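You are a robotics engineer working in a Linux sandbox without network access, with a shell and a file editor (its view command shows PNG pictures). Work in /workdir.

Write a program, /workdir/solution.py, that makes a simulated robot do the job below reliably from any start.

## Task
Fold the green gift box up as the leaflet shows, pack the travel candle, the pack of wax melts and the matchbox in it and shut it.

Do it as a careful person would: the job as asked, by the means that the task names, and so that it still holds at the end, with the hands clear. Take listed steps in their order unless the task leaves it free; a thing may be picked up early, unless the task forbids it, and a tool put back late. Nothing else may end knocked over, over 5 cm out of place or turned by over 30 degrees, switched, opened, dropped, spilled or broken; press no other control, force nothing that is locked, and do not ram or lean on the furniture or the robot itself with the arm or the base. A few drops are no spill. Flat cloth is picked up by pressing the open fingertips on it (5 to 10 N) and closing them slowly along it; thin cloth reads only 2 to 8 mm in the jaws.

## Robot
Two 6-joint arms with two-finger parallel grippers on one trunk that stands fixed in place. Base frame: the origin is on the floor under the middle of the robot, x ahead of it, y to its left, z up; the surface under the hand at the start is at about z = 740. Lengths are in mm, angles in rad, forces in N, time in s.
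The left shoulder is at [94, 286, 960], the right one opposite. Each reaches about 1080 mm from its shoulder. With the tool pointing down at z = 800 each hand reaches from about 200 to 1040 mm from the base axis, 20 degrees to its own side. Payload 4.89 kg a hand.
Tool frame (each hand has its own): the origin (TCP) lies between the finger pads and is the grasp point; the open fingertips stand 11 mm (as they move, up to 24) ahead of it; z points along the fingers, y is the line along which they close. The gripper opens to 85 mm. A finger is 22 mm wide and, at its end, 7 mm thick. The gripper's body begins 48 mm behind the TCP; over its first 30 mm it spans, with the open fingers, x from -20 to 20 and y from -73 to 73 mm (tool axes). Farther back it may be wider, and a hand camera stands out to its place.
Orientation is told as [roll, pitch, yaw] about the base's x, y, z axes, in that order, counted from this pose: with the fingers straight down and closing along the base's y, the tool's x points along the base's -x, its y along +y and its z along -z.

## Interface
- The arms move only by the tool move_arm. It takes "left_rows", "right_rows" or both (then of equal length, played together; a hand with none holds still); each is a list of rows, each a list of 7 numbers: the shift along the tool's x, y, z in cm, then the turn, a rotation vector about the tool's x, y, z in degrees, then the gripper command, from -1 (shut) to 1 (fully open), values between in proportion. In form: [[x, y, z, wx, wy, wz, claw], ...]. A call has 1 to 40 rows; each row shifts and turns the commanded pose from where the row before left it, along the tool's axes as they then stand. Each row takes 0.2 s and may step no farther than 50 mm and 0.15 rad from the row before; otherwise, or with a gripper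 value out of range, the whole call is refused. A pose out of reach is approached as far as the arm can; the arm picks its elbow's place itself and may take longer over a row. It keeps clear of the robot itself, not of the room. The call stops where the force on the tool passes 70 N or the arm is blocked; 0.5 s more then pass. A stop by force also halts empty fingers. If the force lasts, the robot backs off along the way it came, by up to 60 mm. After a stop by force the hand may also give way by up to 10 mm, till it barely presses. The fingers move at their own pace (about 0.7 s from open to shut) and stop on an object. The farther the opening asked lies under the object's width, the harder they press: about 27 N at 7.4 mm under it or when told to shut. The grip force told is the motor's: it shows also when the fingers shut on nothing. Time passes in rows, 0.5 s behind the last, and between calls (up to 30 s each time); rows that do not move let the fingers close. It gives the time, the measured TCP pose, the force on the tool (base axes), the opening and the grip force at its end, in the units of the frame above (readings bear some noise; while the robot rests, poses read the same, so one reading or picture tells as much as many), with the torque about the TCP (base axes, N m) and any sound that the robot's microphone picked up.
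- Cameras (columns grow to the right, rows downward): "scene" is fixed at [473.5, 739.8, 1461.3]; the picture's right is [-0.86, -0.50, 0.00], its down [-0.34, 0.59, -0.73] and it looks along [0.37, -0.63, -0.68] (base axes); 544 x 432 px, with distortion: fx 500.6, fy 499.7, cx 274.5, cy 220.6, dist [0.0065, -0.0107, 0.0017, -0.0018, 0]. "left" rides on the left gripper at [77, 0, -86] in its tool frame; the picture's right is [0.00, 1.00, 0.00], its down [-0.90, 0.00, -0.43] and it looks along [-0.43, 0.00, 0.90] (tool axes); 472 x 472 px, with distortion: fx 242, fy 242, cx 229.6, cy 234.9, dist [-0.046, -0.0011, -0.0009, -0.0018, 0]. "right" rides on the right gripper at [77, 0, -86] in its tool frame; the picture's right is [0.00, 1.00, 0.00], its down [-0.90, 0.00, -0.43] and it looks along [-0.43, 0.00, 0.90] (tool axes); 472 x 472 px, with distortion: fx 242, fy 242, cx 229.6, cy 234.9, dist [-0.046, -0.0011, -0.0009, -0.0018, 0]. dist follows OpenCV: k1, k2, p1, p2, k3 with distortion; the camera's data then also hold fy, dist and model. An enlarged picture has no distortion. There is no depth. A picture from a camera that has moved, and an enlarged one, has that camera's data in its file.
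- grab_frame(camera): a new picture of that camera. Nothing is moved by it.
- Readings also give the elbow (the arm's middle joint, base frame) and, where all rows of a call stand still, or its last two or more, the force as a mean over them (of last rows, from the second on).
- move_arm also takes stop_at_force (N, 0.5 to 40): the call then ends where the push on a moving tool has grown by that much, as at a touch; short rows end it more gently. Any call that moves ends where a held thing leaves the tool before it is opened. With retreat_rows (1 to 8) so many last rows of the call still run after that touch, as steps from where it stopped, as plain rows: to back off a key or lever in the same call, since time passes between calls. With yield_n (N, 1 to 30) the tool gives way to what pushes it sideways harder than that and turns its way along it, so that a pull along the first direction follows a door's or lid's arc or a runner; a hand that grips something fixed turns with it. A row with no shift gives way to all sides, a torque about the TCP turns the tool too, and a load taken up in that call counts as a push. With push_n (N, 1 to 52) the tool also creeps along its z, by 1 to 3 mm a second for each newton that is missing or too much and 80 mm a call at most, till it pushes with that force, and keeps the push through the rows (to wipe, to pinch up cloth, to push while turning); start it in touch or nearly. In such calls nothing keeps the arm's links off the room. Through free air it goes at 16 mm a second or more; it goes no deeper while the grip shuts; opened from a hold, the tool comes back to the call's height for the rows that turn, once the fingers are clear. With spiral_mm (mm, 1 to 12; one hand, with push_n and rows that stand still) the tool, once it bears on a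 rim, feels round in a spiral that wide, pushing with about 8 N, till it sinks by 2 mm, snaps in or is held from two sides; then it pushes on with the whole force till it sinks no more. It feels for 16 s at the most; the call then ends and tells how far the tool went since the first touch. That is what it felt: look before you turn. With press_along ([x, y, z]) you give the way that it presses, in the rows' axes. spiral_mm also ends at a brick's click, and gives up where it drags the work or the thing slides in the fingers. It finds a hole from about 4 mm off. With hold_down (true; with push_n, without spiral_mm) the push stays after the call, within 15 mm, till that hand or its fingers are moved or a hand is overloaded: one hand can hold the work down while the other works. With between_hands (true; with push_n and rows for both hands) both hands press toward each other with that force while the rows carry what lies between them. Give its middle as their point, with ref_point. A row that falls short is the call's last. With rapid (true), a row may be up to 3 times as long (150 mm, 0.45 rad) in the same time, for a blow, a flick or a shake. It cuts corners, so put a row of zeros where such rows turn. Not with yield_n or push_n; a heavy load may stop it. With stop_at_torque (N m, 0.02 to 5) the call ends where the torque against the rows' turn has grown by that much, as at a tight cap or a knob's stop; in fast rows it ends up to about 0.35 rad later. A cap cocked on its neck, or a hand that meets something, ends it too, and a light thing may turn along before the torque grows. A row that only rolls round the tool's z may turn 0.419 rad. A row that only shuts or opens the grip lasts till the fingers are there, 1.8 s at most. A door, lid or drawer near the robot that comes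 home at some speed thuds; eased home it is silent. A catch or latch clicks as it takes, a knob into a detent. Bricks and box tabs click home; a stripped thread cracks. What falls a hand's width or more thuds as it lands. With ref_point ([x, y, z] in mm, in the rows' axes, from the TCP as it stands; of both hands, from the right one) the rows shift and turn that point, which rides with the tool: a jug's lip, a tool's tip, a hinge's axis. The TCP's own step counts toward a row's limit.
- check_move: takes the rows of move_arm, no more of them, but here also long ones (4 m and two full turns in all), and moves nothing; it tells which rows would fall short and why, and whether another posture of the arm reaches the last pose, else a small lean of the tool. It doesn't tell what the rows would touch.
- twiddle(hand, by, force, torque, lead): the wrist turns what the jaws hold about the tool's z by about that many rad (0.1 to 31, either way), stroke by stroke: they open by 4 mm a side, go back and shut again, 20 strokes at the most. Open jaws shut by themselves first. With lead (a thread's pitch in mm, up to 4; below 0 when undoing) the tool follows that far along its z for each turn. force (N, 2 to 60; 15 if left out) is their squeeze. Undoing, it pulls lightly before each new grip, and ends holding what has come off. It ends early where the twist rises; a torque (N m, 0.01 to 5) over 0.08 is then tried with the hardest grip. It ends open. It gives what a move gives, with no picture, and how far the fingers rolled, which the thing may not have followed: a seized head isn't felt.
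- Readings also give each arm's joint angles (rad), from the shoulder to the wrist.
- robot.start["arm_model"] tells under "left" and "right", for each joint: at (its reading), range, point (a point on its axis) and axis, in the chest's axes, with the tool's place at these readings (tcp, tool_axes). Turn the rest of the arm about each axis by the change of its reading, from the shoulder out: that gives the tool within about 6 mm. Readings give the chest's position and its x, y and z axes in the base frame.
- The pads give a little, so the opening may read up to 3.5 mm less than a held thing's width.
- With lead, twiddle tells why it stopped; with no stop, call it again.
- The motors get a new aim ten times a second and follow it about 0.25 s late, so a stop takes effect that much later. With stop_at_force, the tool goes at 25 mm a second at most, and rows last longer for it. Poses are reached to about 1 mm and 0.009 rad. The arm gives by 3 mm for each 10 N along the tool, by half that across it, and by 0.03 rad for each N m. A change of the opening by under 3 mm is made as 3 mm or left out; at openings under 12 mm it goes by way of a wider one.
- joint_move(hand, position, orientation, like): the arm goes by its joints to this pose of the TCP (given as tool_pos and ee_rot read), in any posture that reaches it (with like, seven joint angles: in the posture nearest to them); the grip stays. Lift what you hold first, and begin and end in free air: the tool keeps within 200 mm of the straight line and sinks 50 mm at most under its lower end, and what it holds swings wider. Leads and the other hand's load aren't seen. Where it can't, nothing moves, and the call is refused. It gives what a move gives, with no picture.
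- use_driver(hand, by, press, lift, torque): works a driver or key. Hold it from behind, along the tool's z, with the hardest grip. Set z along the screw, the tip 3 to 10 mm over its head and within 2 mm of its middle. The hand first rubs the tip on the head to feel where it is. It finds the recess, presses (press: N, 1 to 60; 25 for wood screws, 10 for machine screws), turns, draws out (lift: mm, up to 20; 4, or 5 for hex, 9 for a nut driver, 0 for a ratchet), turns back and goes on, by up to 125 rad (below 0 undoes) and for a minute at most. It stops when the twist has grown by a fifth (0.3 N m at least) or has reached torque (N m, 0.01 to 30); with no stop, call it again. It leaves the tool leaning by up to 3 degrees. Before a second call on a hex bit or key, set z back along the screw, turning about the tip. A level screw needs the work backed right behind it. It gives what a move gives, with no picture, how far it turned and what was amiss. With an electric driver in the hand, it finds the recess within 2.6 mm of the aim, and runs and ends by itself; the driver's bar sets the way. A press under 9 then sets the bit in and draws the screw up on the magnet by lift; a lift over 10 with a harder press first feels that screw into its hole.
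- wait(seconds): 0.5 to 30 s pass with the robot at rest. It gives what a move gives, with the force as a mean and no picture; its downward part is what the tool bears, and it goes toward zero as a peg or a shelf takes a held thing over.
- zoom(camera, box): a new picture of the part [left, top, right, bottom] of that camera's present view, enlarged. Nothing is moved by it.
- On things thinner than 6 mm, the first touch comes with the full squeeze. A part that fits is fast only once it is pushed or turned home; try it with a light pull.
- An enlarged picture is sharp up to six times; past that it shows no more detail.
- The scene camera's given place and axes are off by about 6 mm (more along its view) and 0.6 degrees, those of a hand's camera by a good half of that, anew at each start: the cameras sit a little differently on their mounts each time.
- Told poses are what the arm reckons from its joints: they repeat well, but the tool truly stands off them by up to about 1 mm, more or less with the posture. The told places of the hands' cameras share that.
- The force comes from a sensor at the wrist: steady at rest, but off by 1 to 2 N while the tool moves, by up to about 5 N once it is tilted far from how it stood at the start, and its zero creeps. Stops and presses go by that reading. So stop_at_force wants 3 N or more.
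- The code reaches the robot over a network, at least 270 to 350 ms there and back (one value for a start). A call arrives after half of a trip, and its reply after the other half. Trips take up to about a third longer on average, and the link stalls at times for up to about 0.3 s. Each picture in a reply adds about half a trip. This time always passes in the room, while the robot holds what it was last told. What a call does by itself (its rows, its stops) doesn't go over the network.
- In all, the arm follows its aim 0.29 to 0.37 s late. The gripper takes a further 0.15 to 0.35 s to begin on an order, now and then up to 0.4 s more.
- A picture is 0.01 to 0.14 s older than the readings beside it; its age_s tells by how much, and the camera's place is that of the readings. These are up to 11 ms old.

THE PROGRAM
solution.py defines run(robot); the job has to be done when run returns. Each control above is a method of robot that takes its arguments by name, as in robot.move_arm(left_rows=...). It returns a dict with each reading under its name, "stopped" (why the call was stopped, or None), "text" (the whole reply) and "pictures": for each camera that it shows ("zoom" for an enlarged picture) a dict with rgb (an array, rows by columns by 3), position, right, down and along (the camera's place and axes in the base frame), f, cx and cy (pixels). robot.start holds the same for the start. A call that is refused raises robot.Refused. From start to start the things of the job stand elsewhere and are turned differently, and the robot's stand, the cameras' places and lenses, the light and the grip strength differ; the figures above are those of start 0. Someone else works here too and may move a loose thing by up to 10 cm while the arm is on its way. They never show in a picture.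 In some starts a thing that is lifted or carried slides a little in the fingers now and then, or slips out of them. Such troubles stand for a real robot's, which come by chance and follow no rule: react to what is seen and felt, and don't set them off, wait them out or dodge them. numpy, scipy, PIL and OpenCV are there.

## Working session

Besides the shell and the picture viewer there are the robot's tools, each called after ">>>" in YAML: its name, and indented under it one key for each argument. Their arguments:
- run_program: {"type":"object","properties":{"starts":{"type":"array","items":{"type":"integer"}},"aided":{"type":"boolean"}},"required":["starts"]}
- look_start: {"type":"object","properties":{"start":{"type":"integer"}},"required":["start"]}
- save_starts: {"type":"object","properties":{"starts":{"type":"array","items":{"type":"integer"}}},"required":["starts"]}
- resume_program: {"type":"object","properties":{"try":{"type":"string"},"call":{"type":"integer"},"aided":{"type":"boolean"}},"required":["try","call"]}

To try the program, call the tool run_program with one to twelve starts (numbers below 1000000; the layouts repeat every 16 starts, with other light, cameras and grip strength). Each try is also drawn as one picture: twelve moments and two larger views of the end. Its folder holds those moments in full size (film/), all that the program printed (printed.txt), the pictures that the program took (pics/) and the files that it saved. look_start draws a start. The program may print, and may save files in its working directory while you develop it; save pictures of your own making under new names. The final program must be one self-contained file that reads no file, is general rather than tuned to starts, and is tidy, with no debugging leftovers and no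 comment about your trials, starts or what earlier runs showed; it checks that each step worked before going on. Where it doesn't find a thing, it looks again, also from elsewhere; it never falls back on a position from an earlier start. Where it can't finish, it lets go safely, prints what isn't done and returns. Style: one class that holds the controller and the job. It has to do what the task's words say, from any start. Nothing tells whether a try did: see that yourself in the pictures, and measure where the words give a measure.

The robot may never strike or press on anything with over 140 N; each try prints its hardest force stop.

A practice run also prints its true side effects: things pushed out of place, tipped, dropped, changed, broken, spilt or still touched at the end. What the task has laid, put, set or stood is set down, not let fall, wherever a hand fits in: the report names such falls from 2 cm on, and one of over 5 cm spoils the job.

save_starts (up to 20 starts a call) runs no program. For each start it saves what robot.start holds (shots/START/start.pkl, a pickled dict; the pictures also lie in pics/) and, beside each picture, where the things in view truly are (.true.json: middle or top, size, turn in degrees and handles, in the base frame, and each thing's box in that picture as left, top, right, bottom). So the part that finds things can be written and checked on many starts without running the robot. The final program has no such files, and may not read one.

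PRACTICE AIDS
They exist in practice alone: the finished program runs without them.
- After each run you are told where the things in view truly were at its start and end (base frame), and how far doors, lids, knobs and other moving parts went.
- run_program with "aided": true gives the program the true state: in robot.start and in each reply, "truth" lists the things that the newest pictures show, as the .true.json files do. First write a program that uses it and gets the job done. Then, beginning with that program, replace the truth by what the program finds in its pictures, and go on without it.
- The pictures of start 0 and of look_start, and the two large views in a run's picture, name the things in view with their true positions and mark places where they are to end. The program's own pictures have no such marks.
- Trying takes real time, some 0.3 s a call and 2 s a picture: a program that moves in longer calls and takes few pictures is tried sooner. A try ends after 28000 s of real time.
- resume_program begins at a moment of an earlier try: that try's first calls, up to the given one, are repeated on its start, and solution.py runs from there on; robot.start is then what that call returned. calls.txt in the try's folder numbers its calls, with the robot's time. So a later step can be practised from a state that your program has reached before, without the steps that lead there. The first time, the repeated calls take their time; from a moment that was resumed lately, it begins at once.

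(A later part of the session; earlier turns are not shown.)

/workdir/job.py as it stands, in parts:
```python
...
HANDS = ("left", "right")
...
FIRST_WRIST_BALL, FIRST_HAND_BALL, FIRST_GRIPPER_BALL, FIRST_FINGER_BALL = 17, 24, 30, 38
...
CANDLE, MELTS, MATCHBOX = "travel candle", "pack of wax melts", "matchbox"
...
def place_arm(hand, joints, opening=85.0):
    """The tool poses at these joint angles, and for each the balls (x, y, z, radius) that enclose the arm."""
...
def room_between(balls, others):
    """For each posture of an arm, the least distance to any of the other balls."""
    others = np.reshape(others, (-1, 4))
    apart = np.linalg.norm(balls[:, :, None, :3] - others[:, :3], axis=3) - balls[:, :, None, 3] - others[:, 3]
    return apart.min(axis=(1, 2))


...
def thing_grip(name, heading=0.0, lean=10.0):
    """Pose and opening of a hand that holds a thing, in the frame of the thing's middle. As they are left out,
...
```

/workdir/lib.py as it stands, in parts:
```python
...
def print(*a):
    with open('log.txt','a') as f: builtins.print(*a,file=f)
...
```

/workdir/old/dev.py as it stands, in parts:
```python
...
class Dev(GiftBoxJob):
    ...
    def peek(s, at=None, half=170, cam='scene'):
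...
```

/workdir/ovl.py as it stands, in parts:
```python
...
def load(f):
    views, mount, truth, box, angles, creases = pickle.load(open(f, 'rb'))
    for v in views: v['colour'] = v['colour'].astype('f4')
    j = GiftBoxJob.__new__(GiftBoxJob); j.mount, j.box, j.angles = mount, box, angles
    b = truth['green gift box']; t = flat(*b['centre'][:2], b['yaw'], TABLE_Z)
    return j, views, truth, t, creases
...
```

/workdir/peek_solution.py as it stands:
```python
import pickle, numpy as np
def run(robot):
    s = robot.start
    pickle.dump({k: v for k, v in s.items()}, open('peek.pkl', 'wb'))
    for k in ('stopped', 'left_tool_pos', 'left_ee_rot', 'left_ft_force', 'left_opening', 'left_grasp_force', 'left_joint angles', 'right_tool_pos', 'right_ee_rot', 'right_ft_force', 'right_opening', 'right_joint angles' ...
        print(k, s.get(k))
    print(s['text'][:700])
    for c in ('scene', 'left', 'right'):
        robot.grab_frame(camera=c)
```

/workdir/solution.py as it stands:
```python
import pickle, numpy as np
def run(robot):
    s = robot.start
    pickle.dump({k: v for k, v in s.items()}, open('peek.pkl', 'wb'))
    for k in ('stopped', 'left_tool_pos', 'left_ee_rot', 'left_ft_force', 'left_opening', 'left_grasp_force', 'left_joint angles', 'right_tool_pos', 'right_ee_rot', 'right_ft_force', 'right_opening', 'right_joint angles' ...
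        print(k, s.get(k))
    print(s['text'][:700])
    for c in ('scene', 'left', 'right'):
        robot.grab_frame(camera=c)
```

```bash
cd /workdir; cp job.py solution.py; cat parts/d_see.py; cat offl.py; grep -n "^def tool" -A14 parts/a_head.py
```

```text
    # ------------------------------------------------------------------ seeing

    def view(self, camera, picture=None):
        """A picture, with how much redder and bluer than green, and how bright, each pixel is. The arms are
        blacked out."""
        picture = picture or self.robot.grab_frame(camera=camera)["pictures"][camera]
        light = np.log(cv2.GaussianBlur(picture["rgb"].astype(np.float32), (0, 0), 0.7) + 8)
        colour = np.dstack([light[..., 0] - light[..., 1], light[..., 2] - light[..., 1], np.exp(light.max(2))])
        view = dict(picture, camera=camera, colour=colour, told=camera_pose(picture))
        around = np.array([(cos(a) * cos(b), sin(a) * cos(b), sin(b)) for a in range(0, 360, 45) for b in (-60, 0, 60)])
        for hand in HANDS:
            for ball in self.arm(hand)[0, :FIRST_HAND_BALL if hand == camera else FIRST_FINGER_BALL]:
                shell = ball[:3] + around * (ball[3] * 1.15 + 4)
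                if carry(np.linalg.inv(view["told"]), shell)[:, 2].min() > 15:
                    cv2.fillConvexPoly(colour, cv2.convexHull(np.int32(self.project(view, shell))), (0, 0, 0))
        return view

    def close_up(self, camera, target, radius):
        """An enlarged view of what lies within `radius` of the target."""
        picture = self.first_pictures[camera]
        told = camera_pose(picture) if camera == "scene" else self.pose(camera) @ self.on_hand[camera]
        middle = self.project(dict(picture, camera=camera, told=told), target)
        half, size = picture["f"] * radius / np.linalg.norm(target - told[:3, 3]), vec(*picture["rgb"].shape[1::-1])
        half = np.minimum(half, size / 2)
        middle = np.clip(middle, half, size - half)
        box = [int(edge) for edge in np.r_[middle - half, middle + half]]
        return self.view(camera, self.robot.zoom(camera=camera, box=box)["pictures"]["zoom"])

    def look(self, hand, target, radius, way, distance, camera=(0, 0, 0)):
        """A close-up of the target from about `distance` away in the direction `way`, if it can be with the camera on
        the hand's side `camera`; None if the hand gets nowhere near."""
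        ways = np.array([unit(way)] + [(cos(a) * cos(up), sin(a) * cos(up), sin(up))
                                       for up in (25, 38, 51, 64, 77) for a in range(0, 360, 20 + 20 * (up > 70))])
        poses, costs = [], []
        for towards, share in itertools.product(ways[ways @ ways[0] > 0.4], (1, 0.8, 1.3)):
            aimed = tool((0, 0, 0), -towards, X + 0.1 * Y)[:3, :3]
            for roll in range(0, 360, 30):
                axes = aimed @ turn(UP, roll)
                poses.append(rigid(target + towards * distance * share - axes @ HAND_CAMERA, axes))
                costs.append(5 * np.linalg.norm(towards - ways[0]) + 4 * abs(share - 1) - 3 * axes[:, 0] @ camera)
        joints = solve_arm(hand, poses)
        costs = np.where(joints[:, 2] > 0.4, costs + abs(joints - self.joints(hand)) @ LEVERS / 700, np.inf)
        near, beside, tries = self.loose_points(), self.arm(OTHER[hand]), 0
        for k in np.argsort(costs)[:min(400, np.isfinite(costs).sum())]:
            arm = place_arm(hand, joints[k], self.jaw[hand])[1]
            sight = as_balls(np.linspace(carry(poses[k], HAND_CAMERA), target, 8)[:-2], 20)
            hindered = OTHER[hand] in self.busy and min(room_between(arm, beside) - 25, room_between(beside, sight)) < 0
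            if self.room(arm, near) > 30 and not hindered and tries < 4:
                try:
                    self.travel(hand, poses[k])
                except RuntimeError:
                    tries += 1
                    continue
                self.make_way(OTHER[hand], sight + (0, 0, 0, 40))
                return self.close_up(hand, target, radius)
        return None

    def eye(self, view):
        return view["told"] @ self.mount[view["camera"]]

    def project(self, view, points):
        local = carry(np.linalg.inv(self.eye(view)), points)
        x, y = (local[..., k] / np.maximum(local[..., 2], 1e-3) for k in (0, 1))
        x, y = np.clip(x, -1.6, 1.6), np.clip(y, -1.6, 1.6)
        k1, k2, p1, p2, k3 = view.get("dist", np.zeros(5))
        r2 = x * x + y * y
        gain = 1 + r2 * (k1 + r2 * (k2 + r2 * k3))
        x, y = x * gain + 2 * p1 * x * y + p2 * (r2 + 2 * x * x), y * gain + p1 * (r2 + 2 * y * y) + 2 * p2 * x * y
        return np.stack([view["cx"] + view["f"] * x, view["cy"] + view.get("fy", view["f"]) * y], axis=-1)

    @staticmethod
    def sample(view, pixels):
        return cv2.remap(view["colour"], pixels.astype(np.float32), None, cv2.INTER_LINEAR)

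    def colours(self, view, points):
        return self.sample(view, self.project(view, points))

    def find_table(self, views):
        """Sets the table's frame (x along the near edge, y away from the robot) and its ends."""
        points = grid(np.arange(0, 1500, 5.0), np.arange(-1300, 1300, 5.0), TABLE_Z)
        seen = [self.colours(view, points) for view in views]
        wood = np.any([cv2.morphologyEx(np.uint8(is_wood(c)), cv2.MORPH_OPEN, disc(3)) for c in seen], axis=0)
        card = np.any([is_card(c) for c in seen], axis=0)
        count, labels, stats, _ = cv2.connectedComponentsWithStats(
            cv2.morphologyEx(np.uint8(wood | card), cv2.MORPH_CLOSE, disc(4)))
        if count < 2 or stats[1:, cv2.CC_STAT_AREA].max() < 4000:
            return False
        top = (labels == 1 + stats[1:, cv2.CC_STAT_AREA].argmax()) & (cv2.morphologyEx(np.uint8(wood), cv2.MORPH_CLOSE, disc(4)) > 0)
        floor = np.any([c[..., 2] > 30 for c in seen], axis=0) & ~card & ~top
        rim = points[top & (cv2.erode(np.uint8(top), disc(1)) == 0) & (cv2.dilate(np.uint8(floor), disc(1)) > 0)]
        best = 0
        for heading in np.arange(-160, -20, 0.5):
            axes = turn(UP, heading)
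            depth, (low, high) = rim @ axes[:, 1], np.percentile(points[top][::7] @ axes, (1, 99), axis=0)
            for offset in np.arange(low[1] - 30, low[1] + 30, 3):
                on_edge = abs(depth - offset) < 6
                # The near edge is one of the long sides.
                if on_edge.sum() > best and (high - low).argmax() == 0:
                    best, edge = on_edge.sum(), rim[on_edge, :2]
        if best < 50:
            return False
        dx, dy, x, y = cv2.fitLine(np.float32(edge), cv2.DIST_HUBER, 0, 0.01, 0.01).ravel()
        self.table = flat(x, y, np.degrees(np.arctan2(dy, dx)) + 180 * (dy > 0), TABLE_Z)
        self.ends = np.percentile(carry(np.linalg.inv(self.table), points[top])[:, 0], [0.3, 99.7])
        return True

    def find_edge(self, view):
        """Sets the table's frame more exactly, by a view of its near edge from above."""
        xs, ys = np.arange(*self.ends, 4.0), np.arange(-50, 50.0)
        colour = self.colours(view, carry(self.table, grid(xs, ys)))
        wood = np.float32(is_wood(colour))
        floor = (1 - wood) * ~is_card(colour) * (colour[..., 2] > 25)
        step = cv2.blur(wood, (1, 13))[13:] * cv2.blur(floor, (1, 13))[:-13]
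        seen = step.max(0) > 0.7
        if seen.sum() < 40:
            return False
        edge = np.c_[xs, ys[step.argmax(0)] + 6.5][seen]
        dx, dy, x, y = cv2.fitLine(np.float32(edge), cv2.DIST_HUBER, 0, 0.01, 0.01).ravel()
        self.table = self.table @ flat(0, y - x * dy / dx, np.degrees(np.arctan(dy / dx)))
        return True

    def find_clutter(self, views):
        """Notes where anything but the card and the three things stands on the table. Its far strip is left alone."""
        cells = grid(np.arange(self.ends[0] + 40, self.ends[1] - 40, 5.0), np.arange(60, 550, 5.0))
        points = carry(self.table, cells)
        seen = [self.colours(view, points) for view in views]
        free = [is_wood(c) for c in seen] + [np.linalg.norm(points - pose[:3, 3], axis=2) < 65 for pose in self.things.values()]
        free.append(cKDTree(self.loose_points()).query(points)[0] < 30)
        taken = np.any([c[..., 2] > 30 for c in seen], axis=0) & ~np.any(free, axis=0)
        taken = cv2.morphologyEx(np.uint8(taken), cv2.MORPH_OPEN, disc(3)) > 0
        self.clutter = cKDTree(np.vstack([cells[taken], cells[-1]])[:, :2])

    def find_blank(self, views):
        """The rough pose of the flat blank, or None."""
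        xs, ys = np.arange(0, 1500, 6.0), np.arange(-1200, 1200, 6.0)
        seen = [self.colours(view, grid(xs, ys, TABLE_Z + CARD)) for view in views]
        votes = np.float32(np.where(np.any([is_wood(c) for c in seen], axis=0), -1,
                                    np.any([is_card(c) for c in seen], axis=0)))
        best, pose = 0.55, None
        for heading in range(0, 360, 4):
            shape = np.zeros((101, 101), np.float32)
            for name in PANELS:
                cv2.fillPoly(shape, [np.int32(np.round(carry(flat(300, 300, heading), outline_of(name))[:, :2] / 6))], 1)
            _, score, _, (column, row) = cv2.minMaxLoc(cv2.filter2D(votes, -1, shape / shape.sum(),
                                                                    borderType=cv2.BORDER_CONSTANT))
            if score > best:
                best, pose = score, flat(xs[column], ys[row], heading, TABLE_Z)
        return pose

    def silhouette(self, view, box, angles, scale=1.0):
        shape = np.zeros(np.int32(scale * vec(*view["colour"].shape[:2])), np.uint8)
        for name in PANELS:
            corners = self.project(view, carry(box @ folded(name, angles), outline_of(name)))
            cv2.fillPoly(shape, [np.int32(corners * scale * 8)], 1, shift=3)
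        return shape

    def search_box(self, views, creases):
        """Shifts, turns and bends the model until it covers the green in the views best. Returns pose and angles."""
        def unpack(values):
            bent = {name: self.angles.get(name, 0.0) + change for name, change in zip(creases, values[3:])}
            return self.box @ flat(*values[:3]), {**self.angles, **bent}

        def cover(values):
            total = sum((vote * self.silhouette(view, *unpack(values), 0.3)).sum() for view, vote in zip(views, votes))
            return total / green - 1e-4 * abs(values).sum()

        votes = [cv2.resize(np.float32(np.where(is_card(view["colour"]), 1, -1.0 * (view["colour"][..., 2] > 32))),
                            self.silhouette(view, self.box, {}, 0.3).shape[::-1], interpolation=cv2.INTER_AREA)
                 for view in views]
        green = sum(np.maximum(vote, 0).sum() for vote in votes) + 1
        values = np.zeros(3 + len(creases))
        best = cover(values)
        for step in (4, 40, 40, 16, 16, 16, 6, 6):
            for change in np.diag([1, 1, 0.4] + [1] * len(creases)) * step:
                for trial in (values + change, values - change):
                    score = cover(trial)
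                    if score > best:
                        best, values = score, trial
        return unpack(values)

    def outline_matches(self, view, box, angles, reach):
        """Pairs the card's outline, as the model has it, with green edges up to `reach` pixels away. Gives the
        matched points' indices, edge pixels and outward normals, and how many points were in plain view."""
        frames = {name: box @ folded(name, angles) for name in PANELS}
        shape = self.silhouette(view, box, angles)
        pixels, ahead = (self.project(view, np.vstack([carry(frames[name], points + step * ways)
                                                       for name, (points, ways) in EDGES.items()])) for step in (0, 1))
        normals = unit((ahead - pixels)[:, ::-1] * (1, -1) + 1e-9)
        sides = np.float32(pixels[:, None] + normals[:, None] * vec(-5, -2.5, 2.5, 5)[:, None])
        covered = cv2.remap(shape, sides, None, cv2.INTER_NEAREST) > 0
        index = np.flatnonzero((covered == (1, 1, 0, 0)).all(1) | (covered == (0, 0, 1, 1)).all(1))
        if len(index) == 0:
            return index, pixels[index], normals[index], 0
        pixels, normals = pixels[index], normals[index] * np.where(covered[index, :1], 1, -1)
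        steps = np.arange(-reach - 3, reach + 3.1, 0.5)
        colour = self.sample(view, pixels[:, None] + normals[:, None] * steps[:, None])
        card, lit = is_card(colour), colour[..., 2] > 32
        green = np.clip(0.1 - colour[..., 0], 0, 0.5)
        fall = green[:, :-12] + green[:, 3:-9] - green[:, 9:-3] - green[:, 12:]
        fall *= card[:, :-12] & ~card[:, 12:] & lit[:, 12:]
        at = (fall * (1 - 0.4 * abs(steps[6:-6]) / reach)).argmax(1)
        rows = np.arange(len(index))[:, None]
        found = fall[rows[:, 0], at] > 0.3
        slope = np.maximum(0, -np.diff(green[rows, at[:, None] + np.arange(13)])) ** 2 + 1e-9
        offset = steps[at] + slope @ (np.arange(12) / 2 + 0.25) / slope.sum(1)
        middle = len(steps) // 2
        plain = (lit | card)[:, middle - 6] & lit[:, middle + 6]
        return index[found], (pixels + normals * offset[:, None])[found], normals[found], plain.sum()

    def fit_box(self, views, box, angles, creases, cameras):
        """Fits the box's pose, the named creases and the named cameras' mounts to the card's outline in the views.
        Returns the pose, the angles and the share of the outline that agrees."""
        def unpack(values):
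            for camera, error in zip(cameras, values[4 + len(creases):].reshape(-1, 6)):
                self.mount[camera] = rigid(error[:3], cv2.Rodrigues(np.radians(error[3:]))[0])
            bent = {name: angles.get(name, 0.0) + change for name, change in zip(creases, values[4:])}
            return box @ flat(*values[:3]), {**angles, **bent}

        def misses(values):
            pose, bent = unpack(values)
            points = np.vstack([carry(pose @ folded(name, bent), EDGES[name][0]) for name in PANELS])
            return np.concatenate([dot(self.project(view, points[index]) - pixels, normals) + values[3]
                                   for view, (index, pixels, normals, _) in zip(views, matches)])

        def cost(values):
            miss = misses(values)
            return np.r_[np.sign(miss) * scale * np.sqrt(np.log1p((miss / scale) ** 2)), 2 * values / spread]

        spread = np.r_[60, 60, 20, 0.5, [12] * len(creases), np.tile([3, 3, 3, 0.35, 0.35, 0.35], len(cameras))]
        values = np.zeros(len(spread))
        for reach in (20, 10, 6, 4):
            matches, scale = [self.outline_matches(view, *unpack(values), reach) for view in views], reach / 4
            values = least_squares(cost, values, max_nfev=15).x
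        agree = np.sum(abs(misses(values)) < 2.5) / max(60, sum(match[3] for match in matches))
        return *unpack(values), agree

    def locate_box(self, *vantages, creases=()):
        """Measures the box's pose and the named creases. A vantage is a hand, the direction in the box's frame that
        it looks from, and optionally the side for its camera. Where the views don't agree with the model, the hands
        look again from farther away."""
        points = card_points(self.angles)
        middle = (points.min(0) + points.max(0)) / 2
        radius = np.linalg.norm(points - middle, axis=1).max() + 20
        for farther, swing, enough in ((1, 0, 0.65), (1.35, 35, 0.6), (1.35, -35, 0.55), (1, 0, 0.5)):
            target, axes, views = carry(self.box, middle), self.box[:3, :3] @ turn(UP, swing), []
            for hand, way, *camera in vantages:
                views.append(self.look(hand, target, radius * farther, axes @ way, (200 + 0.75 * radius) * farther,
                                       *(axes @ side for side in camera)))
            views = [view for view in views if view] + [self.close_up("scene", target, radius * farther + 40)]
            if farther > 1 and self.angles.get("back", 0) < 10:
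                blank = self.find_blank(views)
                self.box = self.box if blank is None else blank
            mounts, cameras = dict(self.mount), [] if self.calibrated else sorted({view["camera"] for view in views})
            box, angles, agree = self.fit_box(views, *self.search_box(views, creases), creases, cameras)
            if agree > enough:
                self.note_box(box)
                self.angles = angles
                return views
            self.mount = mounts
        raise RuntimeError("the box cannot be made out")

    def note_box(self, box):
        """What is packed moves with the box."""
        self.things.update({name: box @ within(self.box, self.things[name]) for name in self.packed})
        self.box = box

    def spot_thing(self, name, view, near=None):
        """The pose of a thing's middle, x along its length, and how well it shows; or None."""
        height = THINGS[name]["size"][2]
        cell = 2.0 if near is None else 1.0
        if near is None:
            points = carry(self.table, grid(np.arange(*self.ends, cell), np.arange(-20, 640, cell), height))
        else:
            points = grid(*(np.arange(-170, 170, cell) + near[k, 3] for k in (0, 1)), TABLE_Z + height)
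        colour = self.colours(view, points)
        for shade in (0,) if near is None else (0, 0.1, 0.2):
            mask = cv2.morphologyEx(np.uint8(is_thing(name, colour, shade)), cv2.MORPH_CLOSE, disc(5 / cell))
            mask = cv2.morphologyEx(mask, cv2.MORPH_OPEN, disc(4 / cell))
            finds = [self.match_patch(name, view, np.float32(points[rim[:, 0, 1], rim[:, 0, 0], :2]), cell)
                     for rim in cv2.findContours(mask, cv2.RETR_EXTERNAL, cv2.CHAIN_APPROX_NONE)[0]]
            if any(finds):
                return max(filter(None, finds), key=lambda find: find[1])
        return None

    def match_patch(self, name, view, rim, cell):
        """Takes a patch of the right colour for the thing's top. Gives the pose and how well it fits, or None."""
        length, width, height = THINGS[name]["size"]
        (x, y), sides, heading = cv2.minAreaRect(rim)
        pose = flat(x, y, heading + 90 * (sides[0] < sides[1]), TABLE_Z + height / 2)
        eye = within(pose, self.eye(view))[:3, 3]
        if name == CANDLE:
            ring = self.colours(view, carry(pose, [[(27 * cos(a), 27 * sin(a), height / 2) for a in range(0, 360, 10)]]))
            if np.mean(ring[..., 1] < -0.35) < 0.5:
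                return None
            expected, flank, filled = (LABEL, LABEL), np.zeros(2), np.pi / 4
        else:
            # The sides that face the camera widen the patch.
            expected, flank, filled = (length, width), height * abs(eye[:2]) / eye[2], 1.0
        excess = vec(max(sides), min(sides)) + cell - expected
        extra = np.clip(excess, 0, flank)
        miss = abs(excess - extra).max()
        if miss > 8 or cv2.contourArea(rim) < 0.75 * filled * sides[0] * sides[1]:
            return None
        return pose @ flat(*(-np.sign(eye[:2]) * extra / 2)), 1 / np.linalg.norm(eye) / (4 + miss)

    def spot_things(self, names, views, near=None):
        """Updates the named things' poses from their best view. Returns whether all were seen."""
        seen = 0
        for name in names:
            finds = [find for find in (self.spot_thing(name, view, near) for view in views if view) if find]
            if finds:
                pose, before = max(finds, key=lambda find: find[1])[0], self.things.get(name, np.eye(4))
                turned = 0 if name == CANDLE else wrap(2 * (heading_of(pose) - heading_of(before))) / 2
                self.things[name], seen = rigid(pose[:3, 3], before[:3, :3] @ turn(UP, turned)), seen + 1
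        return seen == len(names)

    def spot_tumbled(self, name, view):
        """Takes a patch in the box that is neither card nor a packed thing for a thing that has not landed flat."""
        cells = grid(np.arange(-78, 79, 2.0), np.arange(-44, 45, 2.0), 20)
        colour = self.colours(view, carry(self.box, cells))
        patch = ~is_card(colour) & (colour[..., 2] > 40) & (cKDTree(self.packed_points()).query(cells[..., :2])[0] > 10)
        patch = cv2.morphologyEx(np.uint8(patch), cv2.MORPH_OPEN, disc(2)) > 0
        if patch.sum() < 100:
            return False
        (x, y), sides, heading = cv2.minAreaRect(np.float32(cells[patch, :2]))
        self.things[name] = self.box @ flat(x, y, heading + 90 * (sides[0] < sides[1]), 20)
        return True

    def roam(self):
        """Views of the whole table from the free hands, from one place after another."""
        middle = self.ends.mean()
        for offset, depth, distance in ((260, 230, 520), (100, 330, 420), (420, 300, 420), (250, 100, 380)):
            for hand in HANDS:
                target = carry(self.table, (middle + SIDE[hand] * offset, depth, 0))
                for looker in (hand, OTHER[hand]):
                    view = looker not in self.busy and self.look(
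                        looker, target, distance, self.table[:3, :3] @ (0, -0.45, 1), distance, -0.3 * self.table[:3, 1])
                    if view:
                        yield view
                        break

"""offline views from a run's pics folder"""
import sys, glob, json
from PIL import Image
from job import *
np.set_printoptions(precision=1, suppress=True, linewidth=200)
def bare():
    j = GiftBoxJob.__new__(GiftBoxJob); j.mount = {c: np.eye(4) for c in ('scene', 'left', 'right')}; j.angles = {}; j.arm = lambda h: np.zeros((1, 0, 4)); return j
def pic(j, run, n, camera):
    f = glob.glob(f'/workdir/runs/{run}/pics/{n:03d}_*.png')[0]; d = json.load(open(f[:-3]+'json')); d['rgb'] = np.array(Image.open(f).convert('RGB'))
    return j.view(camera, d)
167:def tool(tip, along, camera, opening=0.0, finger=None):
168-    """The tool pose that points along `along`, camera to the side of `camera`, with `tip` between the
169-    fingertips or, given `finger`, at the inner edge of the fingertip that lies on that side."""
170-    z = unit(along)
171-    x = unit(np.asarray(camera, float) - z * (z @ camera))
172-    y = np.cross(z, x)
173-    origin = np.asarray(tip, float) - tip_ahead(opening) * z
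174-    if finger is not None:
175-        origin = origin - np.sign(y @ finger) * y * opening / 2
176-    return rigid(origin, np.column_stack([x, y, z]))
177-
178-
179-def touching(panel, spot, along, camera):
180-    """The pose of a shut hand whose fingertips touch the outer face of a panel at `spot` (as on the flat blank)."""
181-    pose = tool((0, 0, 0), along, camera)
```

```bash
cd /workdir; grep -n "JOINT_LOW\|JOINT_HIGH" parts/a_head.py; python3 - <<'E'
import pickle,glob
from job import *
s=pickle.load(open(glob.glob('runs/075_start671/peek.pkl')[0],'rb'))
print(s['text'][600:])
print(thing_grip(CANDLE))
s0=pickle.load(open('shots/15/start.pkl','rb'))
for j in s0['arm_model']['left']['joints'] if 'joints' in s0['arm_model']['left'] else s0['arm_model']['left']: print(j)
E
sed -i "s/print(s\['text'\]\[:700\])/print(s['text'][:100], '...', s['text'][600:])/" peek_solution.py; cp peek_solution.py solution.py
```

```text
23:JOINT_LOW, JOINT_HIGH = np.array([[-2.9, -1.6, 0.14, -1.1, 0.3, -3.0], [2.9, 1.9, 2.79, 4.7, 2.84, 3.0]])
251:    joints[~((joints > JOINT_LOW) & (joints < JOINT_HIGH)).all(1)] = np.nan
96, 2.129, 1.997, -1.363]
right_elbow: [217.9, -201.9, 1288.9]
left joints allow a turn about the tool's z of: [3.142, -2.793]
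chest position: [0.3, -0.1, 960.2]
chest axes: [[1.0, 0.0, 0.0], [0.0, 1.0, 0.0], [0.0, 0.0, 1.0]]
(array([[ 0.98480775,  0.        , -0.17364818,  3.35488279],
       [ 0.        , -1.        ,  0.        ,  0.        ],
       [-0.17364818,  0.        , -0.98480775, 21.02648579],
       [ 0.        ,  0.        ,  0.        ,  1.        ]]), 56)
at
range
point
axis
slides
tcp
tool_axes
```

>>> resume_program:
  try: "074_start671"
  call: 209

```text
start 671: the program ran to its end; ended at 609 s after 3 calls; force stops 0; side effects: none; picture: runs/076_start671/film.png
truly, at the start (base frame, mm): green gift box middle [755.0, 193.0, 741.0], turned -33.0 degrees; travel candle middle [685.0, 551.0, 753.0], turned 175.0 degrees; green gift box inside top [758.0, 196.0, 742.0], turned -33.0 degrees; pack of wax melts middle [877.0, -54.0, 749.0], turned -110.0 degrees; matchbox middle [779.0, -209.0, 748.0], turned -56.0 degrees; green gift box left inner wall middle [600.0, 293.0, 741.0], turned to -0.0 degrees (shut 90.0, open 0.0); green gift box left wall top middle [626.0, 276.0, 741.0], turned to -0.0 degrees (shut 90.0, open 0.0); green gift box left outer wall middle [654.0, 258.0, 741.0], turned to -0.0 degrees (shut 90.0, open 0.0); green gift box left back ear middle [706.0, 322.0, 741.0], turned to 0.0 degrees (shut 90.0, open 0.0); green gift box left lid wing middle [757.0, 390.0, 741.0], turned to 0.0 degrees (shut 90.0, open 0.0); green gift box left front ear middle [617.0, 184.0, 741.0], turned to -0.0 degrees (shut 90.0, open 0.0); green gift box back wall middle [801.0, 263.0, 741.0], turned to -0.0 degrees (shut 90.0, open 0.0); green gift box lid middle [845.0, 332.0, 741.0], turned to -0.0 degrees (shut 90.0, open 0.0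); green gift box front wall middle [711.0, 123.0, 741.0], turned to 0.0 degrees (shut 90.0, open 0.0); green gift box tuck flap middle [888.0, 399.0, 741.0], turned to -0.0 degrees (shut 90.0, open 0.0); green gift box right front ear middle [805.0, 64.0, 741.0], turned to -0.0 degrees (shut 90.0, open 0.0)
truly, at the end (base frame, mm): green gift box middle [692.0, 191.0, 741.0], turned -90.0 degrees; travel candle middle [685.0, 551.0, 753.0], turned 175.0 degrees; green gift box inside top [696.0, 191.0, 742.0], turned -90.0 degrees; pack of wax melts middle [877.0, -54.0, 749.0], turned -110.0 degrees; matchbox middle [779.0, -209.0, 748.0], turned -56.0 degrees; green gift box tuck flap middle [749.0, 191.0, 933.0], turned to 0.6 degrees (shut 90.0, open 0.0); green gift box left outer wall middle [692.0, 282.0, 771.0], turned to 89.5 degrees (shut 90.0, open 0.0); green gift box left wall top middle [692.0, 280.0, 801.0], turned to 88.9 degrees (shut 90.0, open 0.0); green gift box left lid wing middle [747.0, 296.0, 855.0], turned to 0.2 degrees (shut 90.0, open 0.0); green gift box left inner wall middle [692.0, 277.0, 772.0], turned to 90.5 degrees (shut 90.0, open 0.0); green gift box lid middle [747.0, 191.0, 853.0], turned to -0.6 degrees (shut 90.0, open 0.0); green gift box front wall middle [638.0, 191.0, 771.0], turned to 89.3 degrees (shut 90.0, open 0.0); green gift box right wall top middle [692.0, 103.0, 801.0], turned to 89.4 degrees (shut 90.0, open 0.0); green gift box right lid wing middle [747.0, 86.0, 855.0], turned to 0.3 degrees (shut 90.0, open 0.0); green gift box right inner wall middle [692.0, 105.0, 772.0], turned to 89.9 degrees (shut 90.0, open 0.0); green gift box right outer wall middle [692.0, 100.0, 771.0], turned to 89.6 degrees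 (shut 90.0, open 0.0)
truly, parts that move: green gift box left inner wall turns from 90 (shut) to 0 (open) degrees: -0 at the start, -0 to 105.3 on the way, 90.5 at the end; green gift box left wall top turns from 90 (shut) to 0 (open) degrees: -0 at the start, -0 to 101.8 on the way, 88.9 at the end; green gift box left outer wall turns from 90 (shut) to 0 (open) degrees: -0 at the start, -0.7 to 90.4 on the way, 89.5 at the end; green gift box left back ear turns from 90 (shut) to 0 (open) degrees: 0 at the start, 0 to 161.2 on the way, 89.5 at the end; green gift box left lid wing turns from 90 (shut) to 0 (open) degrees: 0 at the start, 0 to 0.2 on the way, 0.2 at the end; green gift box left front ear turns from 90 (shut) to 0 (open) degrees: -0 at the start, -1.3 to 154.6 on the way, 89.5 at the end; green gift box back wall turns from 90 (shut) to 0 (open) degrees: -0 at the start, -0.7 to 137.9 on the way, 89.3 at the end; green gift box lid turns from 90 (shut) to 0 (open) degrees: -0 at the start, -0.7 to 0.5 on the way, -0.6 at the end
stopped None
left_tool_pos [681.0, 549.1, 788.3]
left_ee_rot [-0.002, -0.175, 0.522]
left_ft_force [-0.6, -0.4, 0.2]
left_opening 76.5
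left_grasp_force 0.1
left_joint angles [-0.412, 0.585, 0.0, 1.88, 2.637, 1.588, 0.11]
right_tool_pos [532.2, 252.9, 1034.8]
right_ee_rot [-0.45, 0.314, 2.133]
right_ft_force [0.9, 1.4, -1.1]
right_opening 0.0
right_joint angles [0.918, 0.684, 0.0, 1.096, 2.129, 1.997, -1.363]
clock: 607.1
left_tool_pos: [681.0, 549.1, 788.3]
left_ee_rot: [-0.002, -0.175, 0.522]
left_ft_force ... sp_force: 21.7
right_joint angles: [0.918, 0.684, 0.0, 1.096, 2.129, 1.997, -1.363]
right_elbow: [218.1, -202.9, 1289.0]
left joints allow a turn about the tool's z of: [3.142, -2.793]
chest position: [0.3, -0.1, 960.2]
chest axes: [[1.0, 0.0, 0.0], [0.0, 1.0, 0.0], [0.0, 0.0, 1.0]]
```

```bash
cd /workdir; python3 - <<'E'
import pickle,glob
s=pickle.load(open('runs/076_start671/peek.pkl','rb'))
print(s['text']); print([k for k in s])
s0=pickle.load(open('shots/15/start.pkl','rb'))
print(s0['arm_model']['left']['range'])
E
cat > /tmp/pk.py <<'E'
from job import *
import json,glob
np.set_printoptions(precision=1,suppress=True)
for n in (247,255,262):
    d=json.load(open(f'/workdir/runs/074_start671/pics/{n}_zoom.json')); print(n,d['position'],d['along'])
E
cp /tmp/pk.py pk_.py; python3 pk_.py; rm pk_.py
```

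```text
clock: 607.1
left_tool_pos: [681.0, 549.1, 788.3]
left_ee_rot: [-0.002, -0.175, 0.522]
left_ft_force: [-0.6, -0.4, 0.2]
left_moment: [0.05, -0.08, 0.01]
left_opening: 76.5
left_grasp_force: 0.1
left_joint angles: [-0.412, 0.585, 0.0, 1.88, 2.637, 1.588, 0.11]
left_elbow: [278.0, 507.0, 1314.9]
left hand out of reach, approached as far as the arm can: row 4 (row 4: the arm would meet the other arm; short by 5.0 mm and 0.0 rad)
right_tool_pos: [532.2, 252.9, 1034.8]
right_ee_rot: [-0.45, 0.314, 2.133]
right_ft_force: [0.9, 1.4, -1.1]
right_moment: [-0.11, 0.0, -0.17]
right_opening: 0.0
right_grasp_force: 21.7
right_joint angles: [0.918, 0.684, 0.0, 1.096, 2.129, 1.997, -1.363]
right_elbow: [218.1, -202.9, 1289.0]
left joints allow a turn about the tool's z of: [3.142, -2.793]
chest position: [0.3, -0.1, 960.2]
chest axes: [[1.0, 0.0, 0.0], [0.0, 1.0, 0.0], [0.0, 0.0, 1.0]]
['stopped', 'text', 'clock', 'left_tool_pos', 'left_ee_rot', 'left_ft_force', 'left_moment', 'left_opening', 'left_grasp_force', 'left_joint angles', 'left_elbow', 'left hand out of reach, approached as far as the arm can', 'right_tool_pos', 'right_ee_rot', 'right_ft_force', 'right_moment', 'right_opening', 'right_grasp_force', 'right_joint angles', 'right_elbow', "left joints allow a turn about the tool's z of", 'chest position', 'chest axes', 'pictures', 'arm_model']
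[[-2.96706, 2.96706], [-1.65806, 1.95477], [0.0, 0.0], [0.03491, 2.86234], [-1.15192, 4.76475], [-2.96706, 2.96706], [-3.05433, 3.05433]]
247 [594.3, 491.3, 958.8] [0.5034, 0.2885, -0.8145]
255 [586.3, 495.9, 958.0] [0.503, 0.2883, -0.8148]
262 [586.1, 494.4, 957.9] [0.5016, 0.2965, -0.8127]
```

>>> resume_program:
  try: "074_start671"
  call: 208

```text
start 671: the program ran to its end; ended at 607 s after 3 calls; force stops 0; side effects: none; picture: runs/077_start671/film.png
truly, at the start (base frame, mm): green gift box middle [755.0, 193.0, 741.0], turned -33.0 degrees; travel candle middle [685.0, 551.0, 753.0], turned 175.0 degrees; green gift box inside top [758.0, 196.0, 742.0], turned -33.0 degrees; pack of wax melts middle [877.0, -54.0, 749.0], turned -110.0 degrees; matchbox middle [779.0, -209.0, 748.0], turned -56.0 degrees; green gift box left inner wall middle [600.0, 293.0, 741.0], turned to -0.0 degrees (shut 90.0, open 0.0); green gift box left wall top middle [626.0, 276.0, 741.0], turned to -0.0 degrees (shut 90.0, open 0.0); green gift box left outer wall middle [654.0, 258.0, 741.0], turned to -0.0 degrees (shut 90.0, open 0.0); green gift box left back ear middle [706.0, 322.0, 741.0], turned to 0.0 degrees (shut 90.0, open 0.0); green gift box left lid wing middle [757.0, 390.0, 741.0], turned to 0.0 degrees (shut 90.0, open 0.0); green gift box left front ear middle [617.0, 184.0, 741.0], turned to -0.0 degrees (shut 90.0, open 0.0); green gift box back wall middle [801.0, 263.0, 741.0], turned to -0.0 degrees (shut 90.0, open 0.0); green gift box lid middle [845.0, 332.0, 741.0], turned to -0.0 degrees (shut 90.0, open 0.0); green gift box front wall middle [711.0, 123.0, 741.0], turned to 0.0 degrees (shut 90.0, open 0.0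); green gift box tuck flap middle [888.0, 399.0, 741.0], turned to -0.0 degrees (shut 90.0, open 0.0); green gift box right front ear middle [805.0, 64.0, 741.0], turned to -0.0 degrees (shut 90.0, open 0.0)
truly, at the end (base frame, mm): green gift box middle [692.0, 191.0, 741.0], turned -90.0 degrees; travel candle middle [685.0, 551.0, 753.0], turned 175.0 degrees; green gift box inside top [696.0, 191.0, 742.0], turned -90.0 degrees; pack of wax melts middle [877.0, -54.0, 749.0], turned -110.0 degrees; matchbox middle [779.0, -209.0, 748.0], turned -56.0 degrees; green gift box tuck flap middle [749.0, 191.0, 933.0], turned to 0.6 degrees (shut 90.0, open 0.0); green gift box left lid wing middle [747.0, 296.0, 855.0], turned to 0.2 degrees (shut 90.0, open 0.0); green gift box left outer wall middle [692.0, 282.0, 771.0], turned to 89.5 degrees (shut 90.0, open 0.0); green gift box left wall top middle [692.0, 280.0, 801.0], turned to 88.9 degrees (shut 90.0, open 0.0); green gift box left inner wall middle [692.0, 277.0, 772.0], turned to 90.5 degrees (shut 90.0, open 0.0); green gift box lid middle [747.0, 191.0, 853.0], turned to -0.6 degrees (shut 90.0, open 0.0); green gift box front wall middle [638.0, 191.0, 771.0], turned to 89.3 degrees (shut 90.0, open 0.0); green gift box right wall top middle [692.0, 103.0, 801.0], turned to 89.4 degrees (shut 90.0, open 0.0); green gift box right lid wing middle [747.0, 86.0, 855.0], turned to 0.3 degrees (shut 90.0, open 0.0); green gift box right inner wall middle [692.0, 105.0, 772.0], turned to 89.9 degrees (shut 90.0, open 0.0); green gift box right outer wall middle [692.0, 100.0, 771.0], turned to 89.6 degrees (shut 90.0, open 0.0)
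truly, parts that move: green gift box left inner wall turns from 90 (shut) to 0 (open) degrees: -0 at the start, -0 to 105.3 on the way, 90.5 at the end; green gift box left wall top turns from 90 (shut) to 0 (open) degrees: -0 at the start, -0 to 101.8 on the way, 88.9 at the end; green gift box left outer wall turns from 90 (shut) to 0 (open) degrees: -0 at the start, -0.7 to 90.4 on the way, 89.5 at the end; green gift box left back ear turns from 90 (shut) to 0 (open) degrees: 0 at the start, 0 to 161.2 on the way, 89.5 at the end; green gift box left lid wing turns from 90 (shut) to 0 (open) degrees: 0 at the start, 0 to 0.2 on the way, 0.2 at the end; green gift box left front ear turns from 90 (shut) to 0 (open) degrees: -0 at the start, -1.3 to 154.6 on the way, 89.5 at the end; green gift box back wall turns from 90 (shut) to 0 (open) degrees: -0 at the start, -0.7 to 137.9 on the way, 89.3 at the end; green gift box lid turns from 90 (shut) to 0 (open) degrees: -0 at the start, -0.7 to 0.5 on the way, -0.6 at the end
stopped None
left_tool_pos [678.3, 547.6, 801.7]
left_ee_rot [-0.002, -0.175, 0.523]
left_ft_force [-0.2, -0.8, -0.4]
left_opening 76.5
left_grasp_force 0.1
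left_joint angles [-0.41, 0.553, 0.0, 1.883, 2.609, 1.588, 0.11]
right_tool_pos [532.2, 252.9, 1034.8]
right_ee_rot [-0.45, 0.314, 2.133]
right_ft_force [0.6, 1.7, -1.5]
right_opening 0.0
right_joint angles [0.918, 0.684, 0.0, 1.096, 2.129, 1.997, -1.363]
clock: 605.4
left_tool_pos: [678.3, 547.6, 801.7]
left_ee_rot: [-0.002, -0.175, 0.523]
left_ft_force ...  allow a turn about the tool's z of: [3.142, -2.793]
chest position: [0.3, -0.1, 960.2]
chest axes: [[1.0, 0.0, 0.0], [0.0, 1.0, 0.0], [0.0, 0.0, 1.0]]
```

```bash
cd /workdir; sed -n 195,300p parts/a_head.py; python3 - <<'E'
import pickle
from job import *
np.set_printoptions(precision=1,suppress=True,linewidth=160)
s=pickle.load(open('runs/076_start671/peek.pkl','rb'))
A={h:place_arm(h,np.delete(s[h+'_joint angles'],2),s[h+'_opening'])[1] for h in HANDS}
print(room_between(A['left'],A['right']), room_between(A['right'],A['left']))
L,R=A['left'][0],A['right'][0]
D=np.linalg.norm(L[:,None,:3]-R[None,:,:3],axis=2)-L[:,None,3]-R[None,:,3]
for k in np.argsort(D.ravel())[:8]:
    i,j=np.unravel_index(k,D.shape); print(i,j,round(D[i,j],1),L[i],R[j])
print(FIRST_WRIST_BALL,FIRST_HAND_BALL,FIRST_GRIPPER_BALL,FIRST_FINGER_BALL)
E
```

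```text
    if parent is None:
        return np.eye(4)
    return folded(parent, angles) @ hinge((*crease, CARD / 2), (dy, -dx, 0), angles.get(name, 0.0))


def outline_of(name):
    return np.array([(x, y, CARD / 2) for x, y in PANELS[name][3]])


def edge_points(name, spacing):
    """Points along a panel's outline, and the outline's direction at each."""
    points, ways, corners = [], [], outline_of(name)
    for a, b in zip(corners, np.roll(corners, -1, 0)):
        count = max(1, round(np.linalg.norm(b - a) / spacing))
        points += [a + (b - a) * (k + 0.5) / count for k in range(count)]
        ways += [unit(b - a)] * count
    return np.array(points), np.array(ways)


def face_points(name):
    """Points all over a panel."""
    edge = edge_points(name, 12)[0]
    return np.vstack([edge.mean(0) + share * (edge - edge.mean(0)) for share in (1.0, 0.7, 0.35)])


EDGES = {name: edge_points(name, 5) for name in PANELS}
FACES = {name: face_points(name) for name in PANELS}


def card_points(angles):
    return np.vstack([carry(folded(name, angles), points) for name, points in FACES.items()])


def top_points(name):
    """Points all over a thing's top, in the frame of its middle."""
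    points = grid(np.linspace(-0.5, 0.5, 11), np.linspace(-0.5, 0.5, 11), 0.5).reshape(-1, 3)
    if name == CANDLE:
        points[:, :2] *= 0.5 / np.maximum(0.5, np.hypot(*points[:, :2].T))[:, None]
    return points * THINGS[name]["size"]


def solve_arm(hand, poses):
    """The elbow-up joint angles for tool poses; a row of NaN for a pose out of reach."""
    poses = np.reshape(poses, (-1, 4, 4)) * vec(1, -SIDE[hand], 1, 1)[:, None]
    x, z = poses[:, :3, 0], poses[:, :3, 2]
    wrist = poses[:, :3, 3] - HAND * z - ARM_BASE
    with np.errstate(invalid="ignore"):
        bearing = np.arctan2(wrist[:, 1], wrist[:, 0]) + np.arcsin(WRIST_INSET / np.hypot(wrist[:, 0], wrist[:, 1]))
        out = np.outer(np.cos(bearing), X) + np.outer(np.sin(bearing), Y)
        across = np.cross(UP, out)
        neck = unit(np.cross(z, across))
        far, high = dot(wrist - NECK * neck, out), (wrist - NECK * neck)[:, 2]
        elbow = np.arccos((far ** 2 + high ** 2 - UPPER_ARM ** 2 - FOREARM ** 2) / (2 * UPPER_ARM * FOREARM))
        shoulder = np.arctan2(far, high) - np.arctan2(FOREARM * np.sin(elbow), UPPER_ARM + FOREARM * np.cos(elbow))
        joints = np.column_stack([-bearing, shoulder, elbow, shoulder + elbow + np.arctan2(neck[:, 2], dot(neck, out)),
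                                  np.arccos(-dot(z, across)), np.arctan2(dot(np.cross(neck, x), z), -dot(neck, x))])
    joints[~((joints > JOINT_LOW) & (joints < JOINT_HIGH)).all(1)] = np.nan
    return joints


def place_arm(hand, joints, opening=85.0):
    """The tool poses at these joint angles, and for each the balls (x, y, z, radius) that enclose the arm."""
    bearing, shoulder, elbow, pitch, tilt, roll = np.reshape(joints, (-1, 6)).T[:, :, None]
    out = np.cos(bearing) * X - np.sin(bearing) * Y
    across = np.cross(UP, out)
    start = ARM_BASE - SHOULDER_INSET * across
    bend = start + UPPER_ARM * (np.sin(shoulder) * out + np.cos(shoulder) * UP)
    inner_bend = bend + (SHOULDER_INSET - FOREARM_INSET) * across
    end = inner_bend + FOREARM * (np.sin(shoulder + elbow) * out + np.cos(shoulder + elbow) * UP)
    nape = end - (WRIST_INSET - FOREARM_INSET) * across
    neck = np.cos(pitch - shoulder - elbow) * out + np.sin(pitch - shoulder - elbow) * UP
    z = np.sin(tilt) * np.cross(across, neck) - np.cos(tilt) * across
    x = np.sin(roll) * np.cross(z, neck) - np.cos(roll) * neck
    y, tcp = np.cross(z, x), nape + NECK * neck + HAND * z
    links = [(start, bend, 62, 6), (bend - 20 * across, inner_bend, 62, 3), (inner_bend, end, 48, 8),
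             (end + 15 * across, nape, 45, 4), (nape - 20 * neck, nape + NECK * neck, 45, 3),
             (tcp - 275 * z, tcp - 100 * z, 43, 6), (tcp - 35 * x - 102 * z, tcp + 78 * x - 100 * z, 24, 4),
             (tcp - 50 * y - 66 * z, tcp + 50 * y - 66 * z, 25, 4)]
    for way in (-1, 1):
        tip = tcp + way * (opening / 2 + 3) * y + (tip_ahead(opening) - 10) * z
        links.append((tip, tip + way * 7 * y - 42 * z, 13, 3))
    mirror = vec(1, -SIDE[hand], 1)
    balls = np.concatenate([np.dstack([np.linspace(a, b, count, axis=1) * mirror, np.full((len(a), count), radius)])
                            for a, b, radius, count in links], axis=1)
    poses = np.tile(np.eye(4), (len(tcp), 1, 1))
    poses[:, :3] = np.stack([x * mirror, np.cross(z * mirror, x * mirror), z * mirror, tcp * mirror], axis=2)
    return poses, balls


def swept(hand, poses):
    """The balls that enclose the arm at any of these tool poses."""
    balls = place_arm(hand, solve_arm(hand, poses))[1].reshape(-1, 4)
    return balls[~np.isnan(balls[:, 0])]


def as_balls(points, radius):
    return np.c_[points, np.full(len(points), radius)]


def room_between(balls, others):
    """For each posture of an arm, the least distance to any of the other balls."""
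    others = np.reshape(others, (-1, 4))
    apart = np.linalg.norm(balls[:, :, None, :3] - others[:, :3], axis=3) - balls[:, :, None, 3] - others[:, 3]
    return apart.min(axis=(1, 2))


[28.4] [28.4]
6 24 28.4 [ 338.3  369.2 1314.3   62. ] [ 389.6  254.1 1270.4   43. ]
6 23 45.2 [ 338.3  369.2 1314.3   62. ] [ 406.7  254.  1242.2   45. ]
5 24 47.4 [ 330.3  387.5 1314.3   62. ] [ 389.6  254.1 1270.4   43. ]
6 25 48.4 [ 338.3  369.2 1314.3   62. ] [ 407.7  254.  1240.5   43. ]
4 24 51.0 [ 287.3  368.7 1243.5   62. ] [ 389.6  254.1 1270.4   43. ]
4 23 58.6 [ 287.3  368.7 1243.5   62. ] [ 406.7  254.  1242.2   45. ]
4 25 61.4 [ 287.3  368.7 1243.5   62. ] [ 407.7  254.  1240.5   43. ]
5 23 62.9 [ 330.3  387.5 1314.3   62. ] [ 406.7  254.  1242.2   45. ]
17 24 30 38
```

>>> resume_program:
  try: "074_start653"
  call: 97

```text
start 653: the program ran to its end; ended at 229 s after 3 calls; force stops 0; side effects: gift box front is still touched; picture: runs/078_start653/film.png
truly, at the start (base frame, mm): green gift box middle [639.0, -489.0, 741.0], turned -83.0 degrees; travel candle middle [901.0, -233.0, 753.0], turned 76.0 degrees; green gift box inside top [643.0, -489.0, 742.0], turned -83.0 degrees; pack of wax melts middle [407.0, -792.0, 749.0], turned -95.0 degrees; matchbox middle [459.0, -533.0, 748.0], turned 36.0 degrees; green gift box front wall middle [556.0, -499.0, 741.0], turned to 0.0 degrees (shut 90.0, open 0.0); green gift box left front ear middle [544.0, -388.0, 741.0], turned to -0.0 degrees (shut 90.0, open 0.0); green gift box right front ear middle [570.0, -610.0, 741.0], turned to -0.0 degrees (shut 90.0, open 0.0); green gift box left inner wall middle [617.0, -306.0, 741.0], turned to 0.0 degrees (shut 90.0, open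 0.0); green gift box left outer wall middle [625.0, -369.0, 741.0], turned to -0.0 degrees (shut 90.0, open 0.0); green gift box left wall top middle [621.0, -337.0, 741.0], turned to 0.0 degrees (shut 90.0, open 0.0); green gift box right outer wall middle [653.0, -610.0, 741.0], turned to -0.0 degrees (shut 90.0, open 0.0); green gift box right wall top middle [657.0, -642.0, 741.0], turned to 0.0 degrees (shut 90.0, open 0.0); green gift box right inner wall middle [660.0, -673.0, 741.0], turned to 0.0 degrees (shut 90.0, open 0.0); green gift box back wall middle [722.0, -480.0, 741.0], turned to -0.0 degrees (shut 90.0, open 0.0); green gift box left back ear middle [707.0, -369.0, 741.0], turned to 0.0 degrees (shut 90.0, open 0.0)
truly, at the end (base frame, mm): green gift box middle [579.0, -286.0, 741.0], turned -101.0 degrees; travel candle middle [925.0, -172.0, 753.0], turned 76.0 degrees; green gift box inside top [583.0, -287.0, 742.0], turned -101.0 degrees; pack of wax melts middle [407.0, -792.0, 749.0], turned -95.0 degrees; matchbox middle [328.0, -601.0, 748.0], turned 37.0 degrees; green gift box front wall middle [507.0, -272.0, 764.0], turned to 49.8 degrees (shut 90.0, open 0.0); green gift box right front ear middle [487.0, -382.0, 763.0], turned to 0.0 degrees (shut 90.0, open 0.0); green gift box right outer wall middle [555.0, -405.0, 741.0], turned to 0.3 degrees (shut 90.0, open 0.0); green gift box right wall top middle [549.0, -436.0, 741.0], turned to 0.0 degrees (shut 90.0, open 0.0); green gift box left front ear middle [530.0, -162.0, 763.0], turned to -0.0 degrees (shut 90.0, open 0.0); green gift box right inner wall middle [543.0, -468.0, 741.0], turned to -0.0 degrees (shut 90.0, open 0.0); green gift box back wall middle [661.0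, -302.0, 741.0], turned to -0.0 degrees (shut 90.0, open 0.0); green gift box right back ear middle [637.0, -412.0, 741.0], turned to 0.3 degrees (shut 90.0, open 0.0); green gift box left outer wall middle [602.0, -167.0, 741.0], turned to 0.0 degrees (shut 90.0, open 0.0); green gift box left wall top middle [608.0, -135.0, 741.0], turned to -0.0 degrees (shut 90.0, open 0.0); green gift box left back ear middle [681.0, -192.0, 741.0], turned to 0.0 degrees (shut 90.0, open 0.0)
truly, parts that move: green gift box front wall turns from 90 (shut) to 0 (open) degrees: 0 at the start, 0 to 50 on the way, 49.8 at the end; green gift box left front ear turns from 90 (shut) to 0 (open) degrees: -0 at the start, -0 to -0 on the way, -0 at the end; green gift box right front ear turns from 90 (shut) to 0 (open) degrees: -0 at the start, -0 to -0 on the way, 0 at the end; green gift box left inner wall turns from 90 (shut) to 0 (open) degrees: 0 at the start, 0 to 0 on the way, 0 at the end; green gift box left outer wall turns from 90 (shut) to 0 (open) degrees: -0 at the start, -0 to -0 on the way, 0 at the end; green gift box left wall top turns from 90 (shut) to 0 (open) degrees: 0 at the start, 0 to 0 on the way, -0 at the end; green gift box right outer wall turns from 90 (shut) to 0 (open) degrees: -0 at the start, -0 to 0.3 on the way, 0.3 at the end; green gift box right wall top turns from 90 (shut) to 0 (open) degrees: 0 at the start, 0 to 0 on the way, 0 at the end
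stopped None
left_tool_pos [689.7, -44.8, 1064.7]
left_ee_rot [0.002, 0.002, -0.64]
left_ft_force [-0.7, 0.0, 0.2]
left_opening 0.0
left_grasp_force 22.2
left_joint angles [0.464, 0.721, 0.0, 0.778, 1.497, 1.574, -0.175]
right_tool_pos [488.0, -312.6, 777.1]
right_ee_rot [-0.747, -0.328, 1.663]
right_ft_force [-0.4, 0.9, 3.0]
right_opening 2.0
right_joint angles [-0.386, 0.836, 0.0, 2.726, 4.182, 1.021, -1.738]
clock: 227.0
left_tool_pos: [689.7, -44.8, 1064.7]
left_ee_rot: [0.002, 0.002, -0.64]
left_ft_force: ...  out of reach, approached as far as the arm can: row 14 (row 14: the arm would meet the robot's body; short by 9.0 mm and 0.035 rad)
right joints allow a turn about the tool's z of: [4.712, -1.222]
chest position: [-0.1, 0.2, 960.1]
chest axes: [[1.0, 0.0, 0.0001], [0.0, 1.0, -0.0001], [-0.0001, 0.0001, 1.0]]
```

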